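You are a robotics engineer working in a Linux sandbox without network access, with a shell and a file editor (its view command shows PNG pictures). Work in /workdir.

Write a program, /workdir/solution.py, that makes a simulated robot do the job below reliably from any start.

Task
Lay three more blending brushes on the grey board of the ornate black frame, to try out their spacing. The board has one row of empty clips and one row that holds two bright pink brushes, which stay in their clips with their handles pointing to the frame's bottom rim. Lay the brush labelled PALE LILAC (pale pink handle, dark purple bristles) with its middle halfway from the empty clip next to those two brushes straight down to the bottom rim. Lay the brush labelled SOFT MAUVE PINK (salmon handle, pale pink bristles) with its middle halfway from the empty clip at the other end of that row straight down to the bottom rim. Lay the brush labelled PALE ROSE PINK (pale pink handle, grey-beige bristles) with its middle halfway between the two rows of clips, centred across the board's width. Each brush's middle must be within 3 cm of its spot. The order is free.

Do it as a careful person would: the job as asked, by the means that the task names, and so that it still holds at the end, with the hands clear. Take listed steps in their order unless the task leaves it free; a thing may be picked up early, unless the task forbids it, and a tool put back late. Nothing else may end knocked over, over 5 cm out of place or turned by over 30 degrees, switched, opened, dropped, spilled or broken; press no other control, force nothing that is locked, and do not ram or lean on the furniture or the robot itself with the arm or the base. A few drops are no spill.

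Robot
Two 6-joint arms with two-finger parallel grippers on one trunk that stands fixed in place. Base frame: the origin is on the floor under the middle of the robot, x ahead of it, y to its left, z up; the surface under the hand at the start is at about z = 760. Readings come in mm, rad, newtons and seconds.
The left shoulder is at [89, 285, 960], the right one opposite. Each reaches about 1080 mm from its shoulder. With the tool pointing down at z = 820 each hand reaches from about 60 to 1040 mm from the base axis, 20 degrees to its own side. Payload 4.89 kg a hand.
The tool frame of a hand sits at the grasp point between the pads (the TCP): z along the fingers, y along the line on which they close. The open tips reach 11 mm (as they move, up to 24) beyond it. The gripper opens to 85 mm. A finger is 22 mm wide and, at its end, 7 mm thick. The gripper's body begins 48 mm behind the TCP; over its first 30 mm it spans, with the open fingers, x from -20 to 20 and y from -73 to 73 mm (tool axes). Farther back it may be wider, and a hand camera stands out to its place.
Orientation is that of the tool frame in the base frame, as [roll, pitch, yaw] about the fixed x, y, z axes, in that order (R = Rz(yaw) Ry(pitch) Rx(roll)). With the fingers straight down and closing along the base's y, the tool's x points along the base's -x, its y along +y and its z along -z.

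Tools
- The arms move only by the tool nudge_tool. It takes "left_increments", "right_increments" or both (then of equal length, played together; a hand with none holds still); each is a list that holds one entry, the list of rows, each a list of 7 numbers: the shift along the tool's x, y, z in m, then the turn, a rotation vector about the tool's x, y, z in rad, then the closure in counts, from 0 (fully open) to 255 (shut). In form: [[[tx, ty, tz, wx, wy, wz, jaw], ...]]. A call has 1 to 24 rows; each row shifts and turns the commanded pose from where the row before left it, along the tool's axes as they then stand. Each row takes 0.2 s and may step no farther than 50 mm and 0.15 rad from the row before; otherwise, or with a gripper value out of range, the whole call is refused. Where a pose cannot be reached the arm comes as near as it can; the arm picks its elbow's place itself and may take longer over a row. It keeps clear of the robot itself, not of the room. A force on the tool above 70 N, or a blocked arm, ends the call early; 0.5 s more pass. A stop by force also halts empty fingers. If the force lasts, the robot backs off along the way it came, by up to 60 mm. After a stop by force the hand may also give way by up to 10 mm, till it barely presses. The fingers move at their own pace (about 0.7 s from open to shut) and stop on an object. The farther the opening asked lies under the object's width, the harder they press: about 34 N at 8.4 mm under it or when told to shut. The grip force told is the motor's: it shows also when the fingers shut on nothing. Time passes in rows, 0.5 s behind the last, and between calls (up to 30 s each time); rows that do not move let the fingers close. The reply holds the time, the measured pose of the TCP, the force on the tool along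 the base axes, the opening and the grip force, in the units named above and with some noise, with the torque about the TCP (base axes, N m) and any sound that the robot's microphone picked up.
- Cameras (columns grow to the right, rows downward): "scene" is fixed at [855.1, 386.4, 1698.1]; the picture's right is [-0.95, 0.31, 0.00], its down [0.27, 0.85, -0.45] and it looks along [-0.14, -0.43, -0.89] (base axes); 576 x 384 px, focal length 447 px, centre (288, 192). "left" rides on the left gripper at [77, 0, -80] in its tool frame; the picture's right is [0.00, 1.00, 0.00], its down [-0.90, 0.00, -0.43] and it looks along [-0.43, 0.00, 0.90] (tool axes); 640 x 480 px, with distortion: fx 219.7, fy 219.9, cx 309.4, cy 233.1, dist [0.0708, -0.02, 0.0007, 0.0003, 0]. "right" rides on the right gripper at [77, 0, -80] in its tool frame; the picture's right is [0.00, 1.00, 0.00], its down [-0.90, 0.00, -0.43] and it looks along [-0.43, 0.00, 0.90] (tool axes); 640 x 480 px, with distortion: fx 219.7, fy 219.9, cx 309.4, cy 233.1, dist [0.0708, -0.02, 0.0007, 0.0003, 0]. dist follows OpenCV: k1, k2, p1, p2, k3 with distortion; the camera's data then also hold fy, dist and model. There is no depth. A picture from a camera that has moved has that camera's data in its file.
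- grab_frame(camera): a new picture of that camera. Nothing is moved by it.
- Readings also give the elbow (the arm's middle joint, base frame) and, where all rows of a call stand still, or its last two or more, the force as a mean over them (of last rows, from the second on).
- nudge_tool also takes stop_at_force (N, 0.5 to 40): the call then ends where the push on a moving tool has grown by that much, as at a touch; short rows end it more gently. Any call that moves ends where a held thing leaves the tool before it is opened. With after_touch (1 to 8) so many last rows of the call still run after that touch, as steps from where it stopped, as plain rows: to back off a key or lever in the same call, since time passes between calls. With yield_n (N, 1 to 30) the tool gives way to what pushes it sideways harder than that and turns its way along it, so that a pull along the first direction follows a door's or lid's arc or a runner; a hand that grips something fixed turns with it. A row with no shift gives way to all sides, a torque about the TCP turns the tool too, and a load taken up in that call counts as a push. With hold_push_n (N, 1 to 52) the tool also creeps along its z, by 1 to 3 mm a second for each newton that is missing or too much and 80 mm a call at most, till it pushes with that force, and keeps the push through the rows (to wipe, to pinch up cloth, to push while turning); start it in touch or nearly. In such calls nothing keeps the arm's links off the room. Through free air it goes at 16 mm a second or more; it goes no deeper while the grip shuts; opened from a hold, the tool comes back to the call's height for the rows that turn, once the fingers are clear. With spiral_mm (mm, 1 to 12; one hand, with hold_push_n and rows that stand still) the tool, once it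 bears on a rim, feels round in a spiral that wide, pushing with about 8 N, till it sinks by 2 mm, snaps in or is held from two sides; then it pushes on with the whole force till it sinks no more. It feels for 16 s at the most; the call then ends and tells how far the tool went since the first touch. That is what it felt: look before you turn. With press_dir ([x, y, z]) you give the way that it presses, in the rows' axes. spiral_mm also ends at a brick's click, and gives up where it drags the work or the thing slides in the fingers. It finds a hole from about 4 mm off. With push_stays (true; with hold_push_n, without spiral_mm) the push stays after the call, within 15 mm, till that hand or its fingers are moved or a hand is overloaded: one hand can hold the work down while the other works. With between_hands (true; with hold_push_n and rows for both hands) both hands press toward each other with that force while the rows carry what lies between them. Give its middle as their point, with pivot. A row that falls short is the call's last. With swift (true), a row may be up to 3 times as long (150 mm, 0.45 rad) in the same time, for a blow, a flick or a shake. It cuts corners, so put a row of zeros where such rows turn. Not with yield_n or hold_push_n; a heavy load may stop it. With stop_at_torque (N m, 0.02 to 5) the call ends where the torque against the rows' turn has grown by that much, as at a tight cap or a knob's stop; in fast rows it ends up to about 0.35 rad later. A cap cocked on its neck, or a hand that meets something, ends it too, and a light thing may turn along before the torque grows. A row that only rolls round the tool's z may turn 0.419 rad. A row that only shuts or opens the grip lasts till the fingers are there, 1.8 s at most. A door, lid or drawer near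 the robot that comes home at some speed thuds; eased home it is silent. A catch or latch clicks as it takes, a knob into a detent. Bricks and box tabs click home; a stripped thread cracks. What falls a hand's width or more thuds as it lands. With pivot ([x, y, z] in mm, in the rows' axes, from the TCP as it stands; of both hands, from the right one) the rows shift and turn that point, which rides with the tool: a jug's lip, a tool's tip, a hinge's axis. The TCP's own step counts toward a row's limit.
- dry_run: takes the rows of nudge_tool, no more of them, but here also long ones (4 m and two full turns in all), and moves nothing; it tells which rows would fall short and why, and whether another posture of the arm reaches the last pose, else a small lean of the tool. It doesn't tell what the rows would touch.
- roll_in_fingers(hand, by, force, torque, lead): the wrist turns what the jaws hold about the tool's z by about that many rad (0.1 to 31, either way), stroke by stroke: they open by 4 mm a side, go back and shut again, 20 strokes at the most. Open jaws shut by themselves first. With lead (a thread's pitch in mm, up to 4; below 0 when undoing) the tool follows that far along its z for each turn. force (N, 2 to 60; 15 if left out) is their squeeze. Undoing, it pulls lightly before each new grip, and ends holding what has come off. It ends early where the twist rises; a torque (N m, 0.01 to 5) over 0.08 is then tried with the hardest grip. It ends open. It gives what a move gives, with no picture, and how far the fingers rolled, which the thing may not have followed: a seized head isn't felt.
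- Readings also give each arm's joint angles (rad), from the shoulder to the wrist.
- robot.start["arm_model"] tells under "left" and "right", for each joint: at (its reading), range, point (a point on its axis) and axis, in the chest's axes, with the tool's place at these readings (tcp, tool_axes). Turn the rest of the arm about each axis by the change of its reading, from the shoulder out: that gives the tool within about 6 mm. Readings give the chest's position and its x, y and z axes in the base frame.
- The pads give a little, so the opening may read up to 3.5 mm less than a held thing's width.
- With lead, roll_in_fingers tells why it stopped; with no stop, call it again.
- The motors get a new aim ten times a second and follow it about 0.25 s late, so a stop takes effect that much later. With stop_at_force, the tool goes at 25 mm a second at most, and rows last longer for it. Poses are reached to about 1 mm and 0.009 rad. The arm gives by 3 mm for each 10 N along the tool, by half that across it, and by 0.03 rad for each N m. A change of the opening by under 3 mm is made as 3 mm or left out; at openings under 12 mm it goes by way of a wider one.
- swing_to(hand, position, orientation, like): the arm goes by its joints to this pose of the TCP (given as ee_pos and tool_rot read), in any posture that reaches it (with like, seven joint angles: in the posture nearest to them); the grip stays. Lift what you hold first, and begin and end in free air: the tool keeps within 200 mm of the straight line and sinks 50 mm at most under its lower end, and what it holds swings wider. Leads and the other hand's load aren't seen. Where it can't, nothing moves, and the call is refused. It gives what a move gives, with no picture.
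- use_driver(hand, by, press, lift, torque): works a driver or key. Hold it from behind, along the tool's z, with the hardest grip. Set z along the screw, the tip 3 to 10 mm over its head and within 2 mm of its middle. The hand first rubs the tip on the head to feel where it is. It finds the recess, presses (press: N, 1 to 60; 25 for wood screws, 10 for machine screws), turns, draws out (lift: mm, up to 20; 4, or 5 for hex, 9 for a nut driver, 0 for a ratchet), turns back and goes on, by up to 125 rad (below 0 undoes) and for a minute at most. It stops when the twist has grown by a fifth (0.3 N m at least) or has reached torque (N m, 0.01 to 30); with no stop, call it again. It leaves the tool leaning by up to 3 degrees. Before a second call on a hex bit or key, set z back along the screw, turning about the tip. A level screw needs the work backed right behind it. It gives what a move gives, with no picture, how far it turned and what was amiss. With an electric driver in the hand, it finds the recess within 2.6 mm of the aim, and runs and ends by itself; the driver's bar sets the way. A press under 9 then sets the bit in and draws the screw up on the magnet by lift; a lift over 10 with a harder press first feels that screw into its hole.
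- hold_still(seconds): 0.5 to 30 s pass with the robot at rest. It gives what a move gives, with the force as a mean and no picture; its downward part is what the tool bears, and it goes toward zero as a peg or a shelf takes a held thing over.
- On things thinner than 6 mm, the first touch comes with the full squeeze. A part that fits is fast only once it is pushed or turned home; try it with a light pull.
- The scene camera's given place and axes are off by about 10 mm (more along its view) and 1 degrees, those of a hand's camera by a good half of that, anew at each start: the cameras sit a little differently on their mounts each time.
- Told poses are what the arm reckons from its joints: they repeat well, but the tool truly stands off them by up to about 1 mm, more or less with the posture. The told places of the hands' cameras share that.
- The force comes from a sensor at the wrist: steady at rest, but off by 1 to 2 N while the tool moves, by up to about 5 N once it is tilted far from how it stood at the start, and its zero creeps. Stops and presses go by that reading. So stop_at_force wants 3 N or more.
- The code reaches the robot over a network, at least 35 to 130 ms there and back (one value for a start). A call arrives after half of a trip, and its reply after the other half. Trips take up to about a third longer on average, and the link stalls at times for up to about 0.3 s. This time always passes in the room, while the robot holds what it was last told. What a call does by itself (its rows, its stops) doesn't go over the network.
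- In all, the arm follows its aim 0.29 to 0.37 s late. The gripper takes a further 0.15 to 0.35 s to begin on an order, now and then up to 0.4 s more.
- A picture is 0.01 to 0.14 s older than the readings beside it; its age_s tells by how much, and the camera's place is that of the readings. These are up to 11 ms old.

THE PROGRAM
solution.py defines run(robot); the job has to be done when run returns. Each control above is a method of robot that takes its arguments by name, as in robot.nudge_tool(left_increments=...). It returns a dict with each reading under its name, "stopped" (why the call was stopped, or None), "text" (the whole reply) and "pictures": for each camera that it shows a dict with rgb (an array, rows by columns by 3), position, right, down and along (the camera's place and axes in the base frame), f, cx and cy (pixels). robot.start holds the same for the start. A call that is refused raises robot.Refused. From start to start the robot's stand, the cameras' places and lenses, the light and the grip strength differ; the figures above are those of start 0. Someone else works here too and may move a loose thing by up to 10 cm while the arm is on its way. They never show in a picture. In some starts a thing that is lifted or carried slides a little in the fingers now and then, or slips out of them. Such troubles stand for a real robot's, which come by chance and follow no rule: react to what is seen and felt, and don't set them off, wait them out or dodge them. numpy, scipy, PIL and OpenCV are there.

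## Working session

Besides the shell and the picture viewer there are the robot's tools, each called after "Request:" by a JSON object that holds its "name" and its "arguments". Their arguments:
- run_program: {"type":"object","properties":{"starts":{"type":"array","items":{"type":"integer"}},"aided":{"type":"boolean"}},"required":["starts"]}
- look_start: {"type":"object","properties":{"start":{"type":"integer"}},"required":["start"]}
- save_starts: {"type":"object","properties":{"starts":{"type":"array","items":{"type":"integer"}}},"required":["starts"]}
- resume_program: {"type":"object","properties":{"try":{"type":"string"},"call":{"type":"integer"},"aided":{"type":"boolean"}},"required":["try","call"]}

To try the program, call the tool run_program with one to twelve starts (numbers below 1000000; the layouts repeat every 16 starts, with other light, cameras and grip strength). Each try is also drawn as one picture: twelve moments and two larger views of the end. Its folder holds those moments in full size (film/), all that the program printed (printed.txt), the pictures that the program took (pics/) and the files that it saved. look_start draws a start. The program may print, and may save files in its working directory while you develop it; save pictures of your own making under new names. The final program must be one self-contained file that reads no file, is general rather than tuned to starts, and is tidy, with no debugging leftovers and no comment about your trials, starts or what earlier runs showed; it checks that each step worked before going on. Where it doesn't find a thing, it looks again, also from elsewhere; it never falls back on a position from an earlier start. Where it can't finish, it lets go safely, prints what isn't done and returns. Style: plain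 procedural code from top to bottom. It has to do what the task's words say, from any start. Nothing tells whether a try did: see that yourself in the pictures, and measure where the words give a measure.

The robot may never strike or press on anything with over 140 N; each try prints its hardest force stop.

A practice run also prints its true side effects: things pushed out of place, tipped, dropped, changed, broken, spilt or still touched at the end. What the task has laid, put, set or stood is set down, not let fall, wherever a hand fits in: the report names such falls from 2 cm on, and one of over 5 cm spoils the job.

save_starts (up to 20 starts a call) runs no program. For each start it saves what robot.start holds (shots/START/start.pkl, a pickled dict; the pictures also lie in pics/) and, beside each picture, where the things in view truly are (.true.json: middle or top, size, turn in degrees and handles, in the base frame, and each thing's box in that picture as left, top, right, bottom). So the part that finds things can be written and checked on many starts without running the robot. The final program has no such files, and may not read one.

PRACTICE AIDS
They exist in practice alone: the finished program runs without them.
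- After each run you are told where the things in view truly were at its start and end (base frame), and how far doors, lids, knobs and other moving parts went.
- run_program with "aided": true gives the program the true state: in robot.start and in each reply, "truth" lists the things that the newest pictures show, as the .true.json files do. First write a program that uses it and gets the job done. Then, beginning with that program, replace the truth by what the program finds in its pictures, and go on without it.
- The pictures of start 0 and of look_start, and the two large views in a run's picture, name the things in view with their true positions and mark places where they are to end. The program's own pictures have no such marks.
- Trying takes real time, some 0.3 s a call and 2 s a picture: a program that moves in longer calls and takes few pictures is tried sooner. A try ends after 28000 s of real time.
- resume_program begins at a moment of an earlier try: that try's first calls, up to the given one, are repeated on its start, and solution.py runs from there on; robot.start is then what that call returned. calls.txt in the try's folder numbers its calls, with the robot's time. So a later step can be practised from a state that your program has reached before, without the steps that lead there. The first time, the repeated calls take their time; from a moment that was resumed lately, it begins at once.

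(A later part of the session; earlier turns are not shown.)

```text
[(2, [1.0, 0.0, 12.0], 0.0, 4), 'stopped in row 5 (left hand): the held thing left the tool; the commanded pose is now the measured one', (4, [-7.0, 134.0, 3.0], 24.0, 0), (0, [-3.0, 0.0, 12.0], 0.0, 0)]

start 7: the program ran to its end; ended at 95 s after 76 calls; force stops 0; side effects: none; picture: runs/004_start7/film.png
truly, at the start (base frame, mm): blending brush middle [825.0, -229.0, 772.0], turned 9.0 degrees; fourth lower clip space top [846.0, -32.0, 769.0], turned -90.0 degrees; blending brush middle [866.0, 226.0, 772.0], turned -11.0 degrees; board middle top [995.0, -10.0, 769.0], turned -90.0 degrees; blending brush middle [878.0, 269.0, 772.0], turned 8.0 degrees; lower board space top [845.0, 30.0, 769.0], turned -90.0 degrees; label strip middle [692.0, -487.0, 760.0], its own corners [[695.0, -451.0, 761.0], [680.0, -522.0, 761.0], [689.0, -524.0, 761.0], [704.0, -452.0, 761.0]], 100% lying open; loose clip tongue middle [730.0, -648.0, 771.0], turned to -0.0 degrees (shut 0.0, open 28.0); adhesive clip middle [731.0, -648.0, 765.0], turned -10.0 degrees; label strip middle [724.0, -502.0, 761.0], its own corners [[715.0, -468.0, 762.0], [724.0, -537.0, 762.0], [733.0, -536.0, 762.0], [724.0, -467.0, 762.0]], 100% lying open
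truly, at the end (base frame, mm): blending brush middle [871.0, -29.0, 781.0], turned 18.0 degrees; fourth lower clip space top [846.0, -32.0, 769.0], turned -90.0 degrees; blending brush middle [985.0, -10.0, 781.0], turned -25.0 degrees; board middle top [995.0, -10.0, 769.0], turned -90.0 degrees; blending brush middle [869.0, 76.0, 781.0], turned -19.0 degrees; lower board space top [845.0, 30.0, 769.0], turned -90.0 degrees; label strip middle [692.0, -487.0, 760.0], its own corners [[695.0, -451.0, 761.0], [680.0, -522.0, 761.0], [689.0, -524.0, 761.0], [704.0, -452.0, 761.0]], 100% lying open; label strip middle [724.0, -502.0, 761.0], its own corners [[715.0, -468.0, 762.0], [724.0, -537.0, 762.0], [733.0, -536.0, 762.0], [724.0, -467.0, 762.0]], 100% lying open; label strip middle [752.0, -491.0, 761.0], its own corners [[753.0, -456.0, 762.0], [742.0, -525.0, 763.0], [751.0, -526.0, 763.0], [762.0, -457.0, 762.0]], 100% lying open; blank card middle [800.0, 465.0, 760.0], turned -86.0 degrees; label strip middle [780.0, -513.0, 760.0], its own corners [[766.0, -478.0, 761.0], [785.0, -551.0, 761.0], [793.0, -548.0, 761.0], [775.0, -476.0, 761.0]], 100% lying open; blending brush middle [822.0, -379.0, 772.0], turned 4.0 degrees; blending brush middle [829.0, -353.0, 772.0], turned 5.0 degrees; blending brush middle [826.0, -323.0, 772.0], turned 1.0 degrees; blending brush middle [828.0, -294.0, 772.0], turned -1.0 degrees; label strip middle [812.0, -506.0, 761.0], its own corners [[791.0, -475.0, 761.0], [825.0, -542.0, 761.0], [833.0, -538.0, 761.0], [799.0, -471.0, 761.0]], 100% lying open
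truly, parts that move: loose clip tongue turns from 0 (shut) to 28 (open) degrees: -0 at the start, -0 to -0 on the way, -0 at the end; first lower clip tongue turns from 0 (shut) to 28 (open) degrees: -0 at the start, -0 to -0 on the way, -0 at the end; second lower clip tongue turns from 0 (shut) to 28 (open) degrees: -0 at the start, -0 to -0 on the way, -0 at the end; third lower clip tongue turns from 0 (shut) to 28 (open) degrees: -0 at the start, -0 to -0 on the way, -0 at the end; fourth lower clip tongue turns from 0 (shut) to 28 (open) degrees: -0 at the start, -0 to -0 on the way, -0 at the end; fifth lower clip tongue turns from 0 (shut) to 28 (open) degrees: -0 at the start, -0 to -0 on the way, -0 at the end; first upper clip tongue turns from 0 (shut) to 28 (open) degrees: -0 at the start, -0 to -0 on the way, -0 at the end; second upper clip tongue turns from 0 (shut) to 28 (open) degrees: -0 at the start, -0 to -0 on the way, -0 at the end
[('MOVED', 2, [866.0, 226.0, 772.0], [927.0, 216.0, 772.0], -11.0), (2, [0.0, 0.0, 12.0], 0.0, 1), (4, [-1.0, 1.0, 12.0], -1.0, 0), (0, [1.0, 0.0, 12.0], 0.0, 0)]

start 8: the program ran to its end; ended at 96 s after 74 calls; force stops 0; side effects: none; picture: runs/004_start8/film.png
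truly, at the start (base frame, mm): blending brush middle [775.0, -279.0, 772.0], turned 9.0 degrees; fourth lower clip space top [796.0, -82.0, 769.0], turned -90.0 degrees; blending brush middle [816.0, 176.0, 772.0], turned -11.0 degrees; board middle top [945.0, -60.0, 769.0], turned -90.0 degrees; blending brush middle [828.0, 219.0, 772.0], turned 8.0 degrees; lower board space top [795.0, -20.0, 769.0], turned -90.0 degrees; blending brush middle [787.0, -310.0, 772.0], turned -5.0 degrees; blending brush middle [778.0, -344.0, 772.0], turned -1.0 degrees; blank card middle [750.0, 415.0, 760.0], turned -86.0 degrees; blending brush middle [776.0, -373.0, 772.0], turned 1.0 degrees; blending brush middle [822.0, -155.0, 781.0], turned -1.0 degrees; blending brush middle [779.0, -403.0, 772.0], turned 5.0 degrees; sixth lower clip tongue middle [854.0, -158.0, 776.0], turned to -0.0 degrees (shut 0.0, open 28.0); blending brush middle [821.0, 292.0, 772.0], turned -1.0 degrees; blending brush middle [772.0, -429.0, 772.0], turned 4.0 degrees; blending brush middle [824.0, 255.0, 772.0], turned -1.0 degrees
truly, at the end (base frame, mm): blending brush middle [820.0, -79.0, 781.0], turned 18.0 degrees; fourth lower clip space top [796.0, -82.0, 769.0], turned -90.0 degrees; blending brush middle [935.0, -61.0, 781.0], turned -25.0 degrees; board middle top [945.0, -60.0, 769.0], turned -90.0 degrees; blending brush middle [820.0, 25.0, 781.0], turned -18.0 degrees; lower board space top [795.0, -20.0, 769.0], turned -90.0 degrees; blank card middle [750.0, 415.0, 760.0], turned -86.0 degrees; label strip middle [642.0, -537.0, 760.0], its own corners [[645.0, -501.0, 761.0], [630.0, -572.0, 761.0], [639.0, -574.0, 761.0], [654.0, -502.0, 761.0]], 100% lying open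; blending brush middle [778.0, -344.0, 772.0], turned -1.0 degrees; blending brush middle [776.0, -373.0, 772.0], turned 1.0 degrees; label strip middle [674.0, -552.0, 761.0], its own corners [[665.0, -518.0, 762.0], [674.0, -587.0, 762.0], [683.0, -586.0, 762.0], [674.0, -517.0, 762.0]], 100% lying open; blending brush middle [779.0, -403.0, 772.0], turned 5.0 degrees; blending brush middle [772.0, -429.0, 772.0], turned 4.0 degrees; label strip middle [702.0, -541.0, 761.0], its own corners [[703.0, -506.0, 762.0], [692.0, -575.0, 763.0], [701.0, -576.0, 763.0], [712.0, -507.0, 762.0]], 100% lying open; blending brush middle [787.0, -310.0, 772.0], turned -5.0 degrees; blending brush middle [794.0, -453.0, 772.0], turned 7.0 degrees
truly, parts that move: sixth lower clip tongue turns from 0 (shut) to 28 (open) degrees: -0 at the start, -0 to -0 on the way, -0 at the end; first lower clip tongue turns from 0 (shut) to 28 (open) degrees: -0 at the start, -0 to -0 on the way, -0 at the end; second lower clip tongue turns from 0 (shut) to 28 (open) degrees: -0 at the start, -0 to -0 on the way, -0 at the end; third lower clip tongue turns from 0 (shut) to 28 (open) degrees: -0 at the start, -0 to -0 on the way, -0 at the end; fourth lower clip tongue turns from 0 (shut) to 28 (open) degrees: -0 at the start, -0 to -0 on the way, -0 at the end; fifth lower clip tongue turns from 0 (shut) to 28 (open) degrees: -0 at the start, -0 to -0 on the way, -0 at the end; second upper clip tongue turns from 0 (shut) to 28 (open) degrees: -0 at the start, -0 to -0 on the way, -0 at the end; first upper clip tongue turns from 0 (shut) to 28 (open) degrees: -0 at the start, -0 to -0 on the way, -0 at the end
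[(2, [0.0, -1.0, 12.0], 0.0, 2), (4, [0.0, 0.0, 12.0], 0.0, 0), (0, [0.0, 0.0, 12.0], 0.0, 0)]

start 9: the program ran to its end; ended at 94 s after 74 calls; force stops 0; side effects: none; picture: runs/004_start9/film.png
truly, at the start (base frame, mm): blending brush middle [775.0, -229.0, 772.0], turned 9.0 degrees; fourth lower clip space top [796.0, -32.0, 769.0], turned -90.0 degrees; blending brush middle [816.0, 226.0, 772.0], turned -11.0 degrees; board middle top [945.0, -10.0, 769.0], turned -90.0 degrees; blending brush middle [828.0, 269.0, 772.0], turned 8.0 degrees; lower board space top [795.0, 30.0, 769.0], turned -90.0 degrees; blending brush middle [824.0, 305.0, 772.0], turned -1.0 degrees; blank card middle [750.0, 465.0, 760.0], turned -86.0 degrees; blending brush middle [821.0, 342.0, 772.0], turned -1.0 degrees; blending brush middle [787.0, -260.0, 772.0], turned -5.0 degrees; blending brush middle [822.0, -105.0, 781.0], turned -1.0 degrees; blending brush middle [778.0, -294.0, 772.0], turned -1.0 degrees; sixth lower clip tongue middle [854.0, -108.0, 776.0], turned to -0.0 degrees (shut 0.0, open 28.0); blending brush middle [829.0, -70.0, 781.0], turned 2.0 degrees; blending brush middle [776.0, -323.0, 772.0], turned 1.0 degrees; fifth lower clip tongue middle [857.0, -71.0, 776.0], turned to -0.0 degrees (shut 0.0, open 28.0)
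truly, at the end (base frame, mm): blending brush middle [794.0, -122.0, 786.0], turned -7.0 degrees; fourth lower clip space top [796.0, -32.0, 769.0], turned -90.0 degrees; blending brush middle [933.0, -9.0, 781.0], turned -25.0 degrees; board middle top [945.0, -10.0, 769.0], turned -90.0 degrees; blending brush middle [814.0, 78.0, 781.0], turned -18.0 degrees; lower board space top [795.0, 30.0, 769.0], turned -90.0 degrees; label strip middle [642.0, -487.0, 760.0], its own corners [[645.0, -451.0, 761.0], [630.0, -522.0, 761.0], [639.0, -524.0, 761.0], [654.0, -452.0, 761.0]], 100% lying open; label strip middle [674.0, -502.0, 761.0], its own corners [[665.0, -468.0, 762.0], [674.0, -537.0, 762.0], [683.0, -536.0, 762.0], [674.0, -467.0, 762.0]], 100% lying open; label strip middle [702.0, -491.0, 761.0], its own corners [[703.0, -456.0, 762.0], [692.0, -525.0, 763.0], [701.0, -526.0, 763.0], [712.0, -457.0, 762.0]], 100% lying open; blank card middle [750.0, 465.0, 760.0], turned -86.0 degrees; blending brush middle [772.0, -379.0, 772.0], turned 4.0 degrees; blending brush middle [779.0, -353.0, 772.0], turned 5.0 degrees; blending brush middle [776.0, -323.0, 772.0], turned 1.0 degrees; blending brush middle [778.0, -294.0, 772.0], turned -1.0 degrees; label strip middle [730.0, -513.0, 760.0], its own corners [[716.0, -478.0, 761.0], [735.0, -551.0, 761.0], [743.0, -548.0, 761.0], [725.0, -476.0, 761.0]], 100% lying open; blending brush middle [794.0, -403.0, 772.0], turned 7.0 degrees
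truly, parts that move: sixth lower clip tongue turns from 0 (shut) to 28 (open) degrees: -0 at the start, -0 to -0 on the way, -0 at the end; fifth lower clip tongue turns from 0 (shut) to 28 (open) degrees: -0 at the start, -0 to -0 on the way, -0 at the end; first lower clip tongue turns from 0 (shut) to 28 (open) degrees: -0 at the start, -0 to -0 on the way, -0 at the end; second lower clip tongue turns from 0 (shut) to 28 (open) degrees: -0 at the start, -0 to -0 on the way, -0 at the end; third lower clip tongue turns from 0 (shut) to 28 (open) degrees: -0 at the start, -0 to -0 on the way, -0 at the end; fourth lower clip tongue turns from 0 (shut) to 28 (open) degrees: -0 at the start, -0 to -0 on the way, -0 at the end; first upper clip tongue turns from 0 (shut) to 28 (open) degrees: -0 at the start, -0 to -0 on the way, -0 at the end; second upper clip tongue turns from 0 (shut) to 28 (open) degrees: -0 at the start, -0 to -0 on the way, -0 at the end
[(2, [-2.0, 1.0, 12.0], 0.0, 0), (4, [-7.0, 3.0, 12.0], 1.0, 1), 'stopped in row 7 (right hand): the held thing left the tool; the commanded pose is now the measured one', (0, [-26.0, -93.0, 17.0], -25.0, 20)]

start 10: the program ran to its end; ended at 94 s after 74 calls; force stops 0; side effects: none; picture: runs/004_start10/film.png
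truly, at the start (base frame, mm): blending brush middle [825.0, -229.0, 772.0], turned 9.0 degrees; fourth lower clip space top [846.0, -32.0, 769.0], turned -90.0 degrees; blending brush middle [866.0, 226.0, 772.0], turned -11.0 degrees; board middle top [995.0, -10.0, 769.0], turned -90.0 degrees; blending brush middle [878.0, 269.0, 772.0], turned 8.0 degrees; lower board space top [845.0, 30.0, 769.0], turned -90.0 degrees; blending brush middle [874.0, 305.0, 772.0], turned -1.0 degrees; blending brush middle [871.0, 342.0, 772.0], turned -1.0 degrees; blank card middle [800.0, 465.0, 760.0], turned -86.0 degrees; blending brush middle [828.0, -294.0, 772.0], turned -1.0 degrees; blending brush middle [826.0, -323.0, 772.0], turned 1.0 degrees; blending brush middle [837.0, -260.0, 772.0], turned -5.0 degrees; label strip middle [692.0, -487.0, 760.0], its own corners [[695.0, -451.0, 761.0], [680.0, -522.0, 761.0], [689.0, -524.0, 761.0], [704.0, -452.0, 761.0]], 100% lying open; blending brush middle [829.0, -353.0, 772.0], turned 5.0 degrees; blending brush middle [822.0, -379.0, 772.0], turned 4.0 degrees; first lower clip tongue middle [904.0, 84.0, 776.0], turned to -0.0 degrees (shut 0.0, open 28.0)
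truly, at the end (base frame, mm): blending brush middle [870.0, -28.0, 781.0], turned 17.0 degrees; fourth lower clip space top [846.0, -32.0, 769.0], turned -90.0 degrees; blending brush middle [984.0, -11.0, 781.0], turned -25.0 degrees; board middle top [995.0, -10.0, 769.0], turned -90.0 degrees; blending brush middle [870.0, 75.0, 781.0], turned -19.0 degrees; lower board space top [845.0, 30.0, 769.0], turned -90.0 degrees; label strip middle [692.0, -487.0, 760.0], its own corners [[695.0, -451.0, 761.0], [680.0, -522.0, 761.0], [689.0, -524.0, 761.0], [704.0, -452.0, 761.0]], 100% lying open; label strip middle [724.0, -502.0, 761.0], its own corners [[715.0, -468.0, 762.0], [724.0, -537.0, 762.0], [733.0, -536.0, 762.0], [724.0, -467.0, 762.0]], 100% lying open; label strip middle [752.0, -491.0, 761.0], its own corners [[753.0, -456.0, 762.0], [742.0, -525.0, 763.0], [751.0, -526.0, 763.0], [762.0, -457.0, 762.0]], 100% lying open; blank card middle [800.0, 465.0, 760.0], turned -86.0 degrees; label strip middle [780.0, -513.0, 760.0], its own corners [[766.0, -478.0, 761.0], [785.0, -551.0, 761.0], [793.0, -548.0, 761.0], [775.0, -476.0, 761.0]], 100% lying open; blending brush middle [822.0, -379.0, 772.0], turned 4.0 degrees; blending brush middle [829.0, -353.0, 772.0], turned 5.0 degrees; blending brush middle [826.0, -323.0, 772.0], turned 1.0 degrees; blending brush middle [828.0, -294.0, 772.0], turned -1.0 degrees; label strip middle [812.0, -506.0, 761.0], its own corners [[791.0, -475.0, 761.0], [825.0, -542.0, 761.0], [833.0, -538.0, 761.0], [799.0, -471.0, 761.0]], 100% lying open
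truly, parts that move: first lower clip tongue turns from 0 (shut) to 28 (open) degrees: -0 at the start, -0 to -0 on the way, -0 at the end; third lower clip tongue turns from 0 (shut) to 28 (open) degrees: -0 at the start, -0 to -0 on the way, -0 at the end; fourth lower clip tongue turns from 0 (shut) to 28 (open) degrees: -0 at the start, -0 to -0 on the way, -0 at the end; fifth lower clip tongue turns from 0 (shut) to 28 (open) degrees: -0 at the start, -0 to -0 on the way, -0 at the end; first upper clip tongue turns from 0 (shut) to 28 (open) degrees: -0 at the start, -0 to -0 on the way, -0 at the end; second upper clip tongue turns from 0 (shut) to 28 (open) degrees: -0 at the start, -0 to -0 on the way, -0 at the end; third upper clip tongue turns from 0 (shut) to 28 (open) degrees: -0 at the start, -0 to -0 on the way, -0 at the end; second lower clip tongue turns from 0 (shut) to 28 (open) degrees: -0 at the start, -0 to -0 on the way, -0 at the end
[(2, [-1.0, -1.0, 12.0], 0.0, 0), (4, [0.0, 0.0, 12.0], -1.0, 0), (0, [0.0, 1.0, 12.0], -1.0, 0)]

start 11: the program ran to its end; ended at 91 s after 74 calls; force stops 0; side effects: none; picture: runs/004_start11/film.png
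truly, at the start (base frame, mm): blending brush middle [775.0, -279.0, 772.0], turned 9.0 degrees; fourth lower clip space top [796.0, -82.0, 769.0], turned -90.0 degrees; blending brush middle [816.0, 176.0, 772.0], turned -11.0 degrees; board middle top [945.0, -60.0, 769.0], turned -90.0 degrees; blending brush middle [828.0, 219.0, 772.0], turned 8.0 degrees; lower board space top [795.0, -20.0, 769.0], turned -90.0 degrees; blending brush middle [824.0, 255.0, 772.0], turned -1.0 degrees; blending brush middle [821.0, 292.0, 772.0], turned -1.0 degrees; blank card middle [750.0, 415.0, 760.0], turned -86.0 degrees; label strip middle [642.0, -537.0, 760.0], its own corners [[645.0, -501.0, 761.0], [630.0, -572.0, 761.0], [639.0, -574.0, 761.0], [654.0, -502.0, 761.0]], 100% lying open; first lower clip tongue middle [854.0, 34.0, 776.0], turned to -0.0 degrees (shut 0.0, open 28.0); label strip middle [674.0, -552.0, 761.0], its own corners [[665.0, -518.0, 762.0], [674.0, -587.0, 762.0], [683.0, -586.0, 762.0], [674.0, -517.0, 762.0]], 100% lying open; loose clip tongue middle [680.0, -698.0, 771.0], turned to -0.0 degrees (shut 0.0, open 28.0); adhesive clip middle [681.0, -698.0, 765.0], turned -10.0 degrees; backing paper middle [957.0, 234.0, 761.0], its own corners [[946.0, 243.0, 763.0], [945.0, 227.0, 763.0], [969.0, 225.0, 761.0], [970.0, 240.0, 761.0]], 100% lying open; backing paper middle [959.0, 259.0, 761.0], its own corners [[952.0, 271.0, 762.0], [944.0, 258.0, 762.0], [965.0, 246.0, 762.0], [973.0, 259.0, 762.0]], 100% lying open
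truly, at the end (base frame, mm): blending brush middle [820.0, -78.0, 781.0], turned 18.0 degrees; fourth lower clip space top [796.0, -82.0, 769.0], turned -90.0 degrees; blending brush middle [934.0, -59.0, 781.0], turned -26.0 degrees; board middle top [945.0, -60.0, 769.0], turned -90.0 degrees; blending brush middle [820.0, 26.0, 781.0], turned -18.0 degrees; lower board space top [795.0, -20.0, 769.0], turned -90.0 degrees; blank card middle [750.0, 415.0, 760.0], turned -86.0 degrees; label strip middle [642.0, -537.0, 760.0], its own corners [[645.0, -501.0, 761.0], [630.0, -572.0, 761.0], [639.0, -574.0, 761.0], [654.0, -502.0, 761.0]], 100% lying open; blending brush middle [778.0, -344.0, 772.0], turned -1.0 degrees; blending brush middle [776.0, -373.0, 772.0], turned 1.0 degrees; label strip middle [674.0, -552.0, 761.0], its own corners [[665.0, -518.0, 762.0], [674.0, -587.0, 762.0], [683.0, -586.0, 762.0], [674.0, -517.0, 762.0]], 100% lying open; blending brush middle [779.0, -403.0, 772.0], turned 5.0 degrees; blending brush middle [772.0, -429.0, 772.0], turned 4.0 degrees; label strip middle [702.0, -541.0, 761.0], its own corners [[703.0, -506.0, 762.0], [692.0, -575.0, 763.0], [701.0, -576.0, 763.0], [712.0, -507.0, 762.0]], 100% lying open; blending brush middle [787.0, -310.0, 772.0], turned -5.0 degrees; blending brush middle [794.0, -453.0, 772.0], turned 7.0 degrees
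truly, parts that move: first lower clip tongue turns from 0 (shut) to 28 (open) degrees: -0 at the start, -0 to -0 on the way, -0 at the end; loose clip tongue turns from 0 (shut) to 28 (open) degrees: -0 at the start, -0 to -0 on the way, -0 at the end; second lower clip tongue turns from 0 (shut) to 28 (open) degrees: -0 at the start, -0 to -0 on the way, -0 at the end; third lower clip tongue turns from 0 (shut) to 28 (open) degrees: -0 at the start, -0 to -0 on the way, -0 at the end; fourth lower clip tongue turns from 0 (shut) to 28 (open) degrees: -0 at the start, -0 to -0 on the way, -0 at the end; fifth lower clip tongue turns from 0 (shut) to 28 (open) degrees: -0 at the start, -0 to -0 on the way, -0 at the end; sixth lower clip tongue turns from 0 (shut) to 28 (open) degrees: -0 at the start, -0 to -0 on the way, -0 at the end; first upper clip tongue turns from 0 (shut) to 28 (open) degrees: -0 at the start, -0 to -0 on the way, -0 at the end
[(2, [-1.0, 1.0, 12.0], -1.0, 0), (4, [0.0, 1.0, 12.0], 0.0, 0), (0, [0.0, 1.0, 12.0], 0.0, 0)]

start 12: the program ran to its end; ended at 100 s after 74 calls; force stops 0; side effects: none; picture: runs/004_start12/film.png
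truly, at the start (base frame, mm): blending brush middle [775.0, -229.0, 772.0], turned 9.0 degrees; fourth lower clip space top [796.0, -32.0, 769.0], turned -90.0 degrees; blending brush middle [816.0, 226.0, 772.0], turned -11.0 degrees; board middle top [945.0, -10.0, 769.0], turned -90.0 degrees; blending brush middle [828.0, 269.0, 772.0], turned 8.0 degrees; lower board space top [795.0, 30.0, 769.0], turned -90.0 degrees; blank card middle [750.0, 465.0, 760.0], turned -86.0 degrees; blending brush middle [821.0, 342.0, 772.0], turned -1.0 degrees; blending brush middle [824.0, 305.0, 772.0], turned -1.0 degrees; blank card middle [740.0, 615.0, 760.0], turned -97.0 degrees; blending brush middle [822.0, -105.0, 781.0], turned -1.0 degrees; blending brush middle [787.0, -260.0, 772.0], turned -5.0 degrees; blending brush middle [778.0, -294.0, 772.0], turned -1.0 degrees; blending brush middle [829.0, -70.0, 781.0], turned 2.0 degrees; sixth lower clip tongue middle [854.0, -108.0, 776.0], turned to -0.0 degrees (shut 0.0, open 28.0); fifth lower clip tongue middle [857.0, -71.0, 776.0], turned to -0.0 degrees (shut 0.0, open 28.0)
truly, at the end (base frame, mm): blending brush middle [820.0, -30.0, 781.0], turned 18.0 degrees; fourth lower clip space top [796.0, -32.0, 769.0], turned -90.0 degrees; blending brush middle [934.0, -9.0, 781.0], turned -25.0 degrees; board middle top [945.0, -10.0, 769.0], turned -90.0 degrees; blending brush middle [820.0, 75.0, 781.0], turned -18.0 degrees; lower board space top [795.0, 30.0, 769.0], turned -90.0 degrees; label strip middle [642.0, -487.0, 760.0], its own corners [[645.0, -451.0, 761.0], [630.0, -522.0, 761.0], [639.0, -524.0, 761.0], [654.0, -452.0, 761.0]], 100% lying open; label strip middle [674.0, -502.0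, 761.0], its own corners [[665.0, -468.0, 762.0], [674.0, -537.0, 762.0], [683.0, -536.0, 762.0], [674.0, -467.0, 762.0]], 100% lying open; label strip middle [702.0, -491.0, 761.0], its own corners [[703.0, -456.0, 762.0], [692.0, -525.0, 763.0], [701.0, -526.0, 763.0], [712.0, -457.0, 762.0]], 100% lying open; blank card middle [750.0, 465.0, 760.0], turned -86.0 degrees; blending brush middle [772.0, -379.0, 772.0], turned 4.0 degrees; blending brush middle [779.0, -353.0, 772.0], turned 5.0 degrees; blending brush middle [776.0, -323.0, 772.0], turned 1.0 degrees; label strip middle [730.0, -513.0, 760.0], its own corners [[716.0, -478.0, 761.0], [735.0, -551.0, 761.0], [743.0, -548.0, 761.0], [725.0, -476.0, 761.0]], 100% lying open; blending brush middle [778.0, -294.0, 772.0], turned -1.0 degrees; blending brush middle [794.0, -403.0, 772.0], turned 7.0 degrees
truly, parts that move: sixth lower clip tongue turns from 0 (shut) to 28 (open) degrees: -0 at the start, -0 to -0 on the way, -0 at the end; fifth lower clip tongue turns from 0 (shut) to 28 (open) degrees: -0 at the start, -0 to -0 on the way, -0 at the end; first lower clip tongue turns from 0 (shut) to 28 (open) degrees: -0 at the start, -0 to -0 on the way, -0 at the end; second lower clip tongue turns from 0 (shut) to 28 (open) degrees: -0 at the start, -0 to -0 on the way, -0 at the end; third lower clip tongue turns from 0 (shut) to 28 (open) degrees: -0 at the start, -0 to -0 on the way, -0 at the end; fourth lower clip tongue turns from 0 (shut) to 28 (open) degrees: -0 at the start, -0 to -0 on the way, -0 at the end; first upper clip tongue turns from 0 (shut) to 28 (open) degrees: -0 at the start, -0 to -0 on the way, -0 at the end; second upper clip tongue turns from 0 (shut) to 28 (open) degrees: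 -0 at the start, -0 to -0 on the way, -0 at the end
[(2, [-1.0, 1.0, 12.0], 0.0, 0), (4, [0.0, 0.0, 12.0], 0.0, 0), (0, [0.0, -1.0, 12.0], 0.0, 0)]
```

```bash
cd /workdir; for s in 4 6 9; do echo == $s; grep -B1 -E "held|laid|down" runs/004_start$s/txt.txt | grep -v '^--' | sed -E 's/.* (None|got|one) ([0-9.]+) ([0-9.]+) \[.*/\2 \3/; s/\.0//g; s/ +/ /g' | paste - - ; done
python3 - <<E
import cv2,numpy as np,pickle
ims=[]
for s,idx in ((4,[10,11,16,17]),(9,[16,17,27,29]),(7,[6])):
    L=pickle.load(open(f'runs/004_start{s}/log.pkl','rb'))
    ims+=[cv2.resize(L[i][2]['rgb'][:,:,::-1],(512,384),interpolation=cv2.INTER_AREA) for i in idx]
cv2.imwrite('dev/a.png',np.vstack([np.hstack(ims[i:i+3]) for i in range(0,len(ims),3)]))
E
```

```text
== 4
22.4 0.1	 TRUE 7 down [([866, 226, 772], -11, 0, [760, 783])]
13.3 31.2	 TRUE 8 held [([866, 226, 809], -11, 1, [797, 822])]
12.8 31.4	 TRUE 9 held [([983, -9, 811], -25, 0, [798, 823])]
12.8 32	 TRUE 10 held [([983, -10, 781], -26, 0, [769, 793])]
85.2 0	 TRUE 11 laid [([983, -10, 781], -25, 0, [769, 793])]
22.4 0.2	 TRUE 14 down [([878, 269, 772], 8, 0, [760, 783])]
11.2 31.3	 TRUE 15 held [([877, 269, 811], 7, 0, [799, 822])]
9.2 31.9	 TRUE 16 held [([864, 77, 811], -18, 4, [796, 827])]
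9.2 31.6	 TRUE 17 held [([864, 77, 781], -18, 4, [768, 794])]
85.2 0	 TRUE 18 laid [([864, 77, 781], -18, 4, [768, 794])]
21.6 0	 TRUE 25 down [([825, -229, 772], 9, 0, [760, 783])]
11.6 32	 TRUE 26 held [([825, -230, 811], 9, 0, [799, 823])]
11.6 31.8	 TRUE 27 held [([870, -29, 812], 18, 1, [799, 824])]
11.6 31.2	 TRUE 28 held [([871, -29, 781], 18, 0, [769, 793])]
84.8 0.2	 TRUE 29 laid [([871, -29, 781], 18, 0, [769, 793])]
== 6
21.7 0.3	 TRUE 7 down [([816, 226, 772], -11, 0, [760, 783])]
13.7 35.4	 TRUE 8 held [([817, 226, 810], -11, 0, [799, 822])]
13.7 36.1	 TRUE 9 held [([935, -10, 811], -25, 0, [799, 823])]
13.7 35.8	 TRUE 10 held [([936, -10, 781], -25, 0, [769, 793])]
85.1 0	 TRUE 11 laid [([936, -10, 781], -25, 4, [768, 794])]
22 0.1	 TRUE 14 down [([828, 269, 772], 8, 0, [760, 783])]
11.2 36.1	 TRUE 15 held [([827, 268, 811], 7, 1, [799, 823])]
0 29.2	 TRUE 16 held [([813, 209, 772], 6, 0, [760, 784])]
chest axes: [[1, 0001, 0], [-0001, 1, -0001], [0, 0001, 1]]	stopped in row 5 (left hand): the held thing left the tool; the commanded pose is now the measured one
0 28.4	 TRUE 17 held [([813, 209, 772], 6, 0, [760, 784])]
85.1 0.1	 TRUE 18 laid [([813, 209, 772], 6, 0, [760, 784])]
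22.4 0.1	 TRUE 25 down [([775, -229, 772], 9, 0, [760, 783])]
11.6 35.7	 TRUE 26 held [([774, -228, 809], 8, 1, [797, 822])]
10.4 35.7	 TRUE 27 held [([816, -30, 808], 18, 1, [795, 821])]
10.4 35.9	 TRUE 28 held [([817, -30, 781], 18, 0, [769, 793])]
85.1 0.1	 TRUE 29 laid [([817, -29, 781], 18, 0, [769, 793])]
== 9
22.4 0.1	 TRUE 7 down [([816, 226, 772], -11, 0, [760, 783])]
13.6 28.6	 TRUE 8 held [([816, 225, 811], -11, 1, [798, 823])]
13.6 28.9	 TRUE 9 held [([935, -10, 811], -25, 0, [800, 823])]
13.3 28.8	 TRUE 10 held [([934, -9, 781], -25, 0, [769, 793])]
85.3 0.1	 TRUE 11 laid [([933, -9, 781], -25, 0, [769, 793])]
22.4 0	 TRUE 14 down [([828, 269, 772], 8, 0, [760, 783])]
9.9 29.1	 TRUE 15 held [([823, 269, 811], 8, 0, [799, 823])]
9.2 29	 TRUE 16 held [([814, 77, 810], -18, 3, [795, 825])]
9.2 28.7	 TRUE 17 held [([813, 77, 781], -17, 1, [769, 793])]
85.3 0	 TRUE 18 laid [([813, 78, 781], -17, 1, [769, 793])]
22.1 0.1	 TRUE 25 down [([775, -229, 772], 9, 0, [760, 783])]
11.2 28.7	 TRUE 26 held [([774, -230, 812], 9, 1, [800, 824])]
0 23.2	 TRUE 27 held [([794, -122, 786], -6, 21, [767, 806])]
chest axes: [[1, 0, 0001], [0, 1, 0001], [-0001, -0001, 1]]	stopped in row 7 (right hand): the held thing left the tool; the commanded pose is now the measured one
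0 23.4	 TRUE 28 held [([794, -122, 786], -6, 20, [767, 805])]
85.3 0.1	 TRUE 29 laid [([794, -122, 786], -7, 20, [767, 806])]
```

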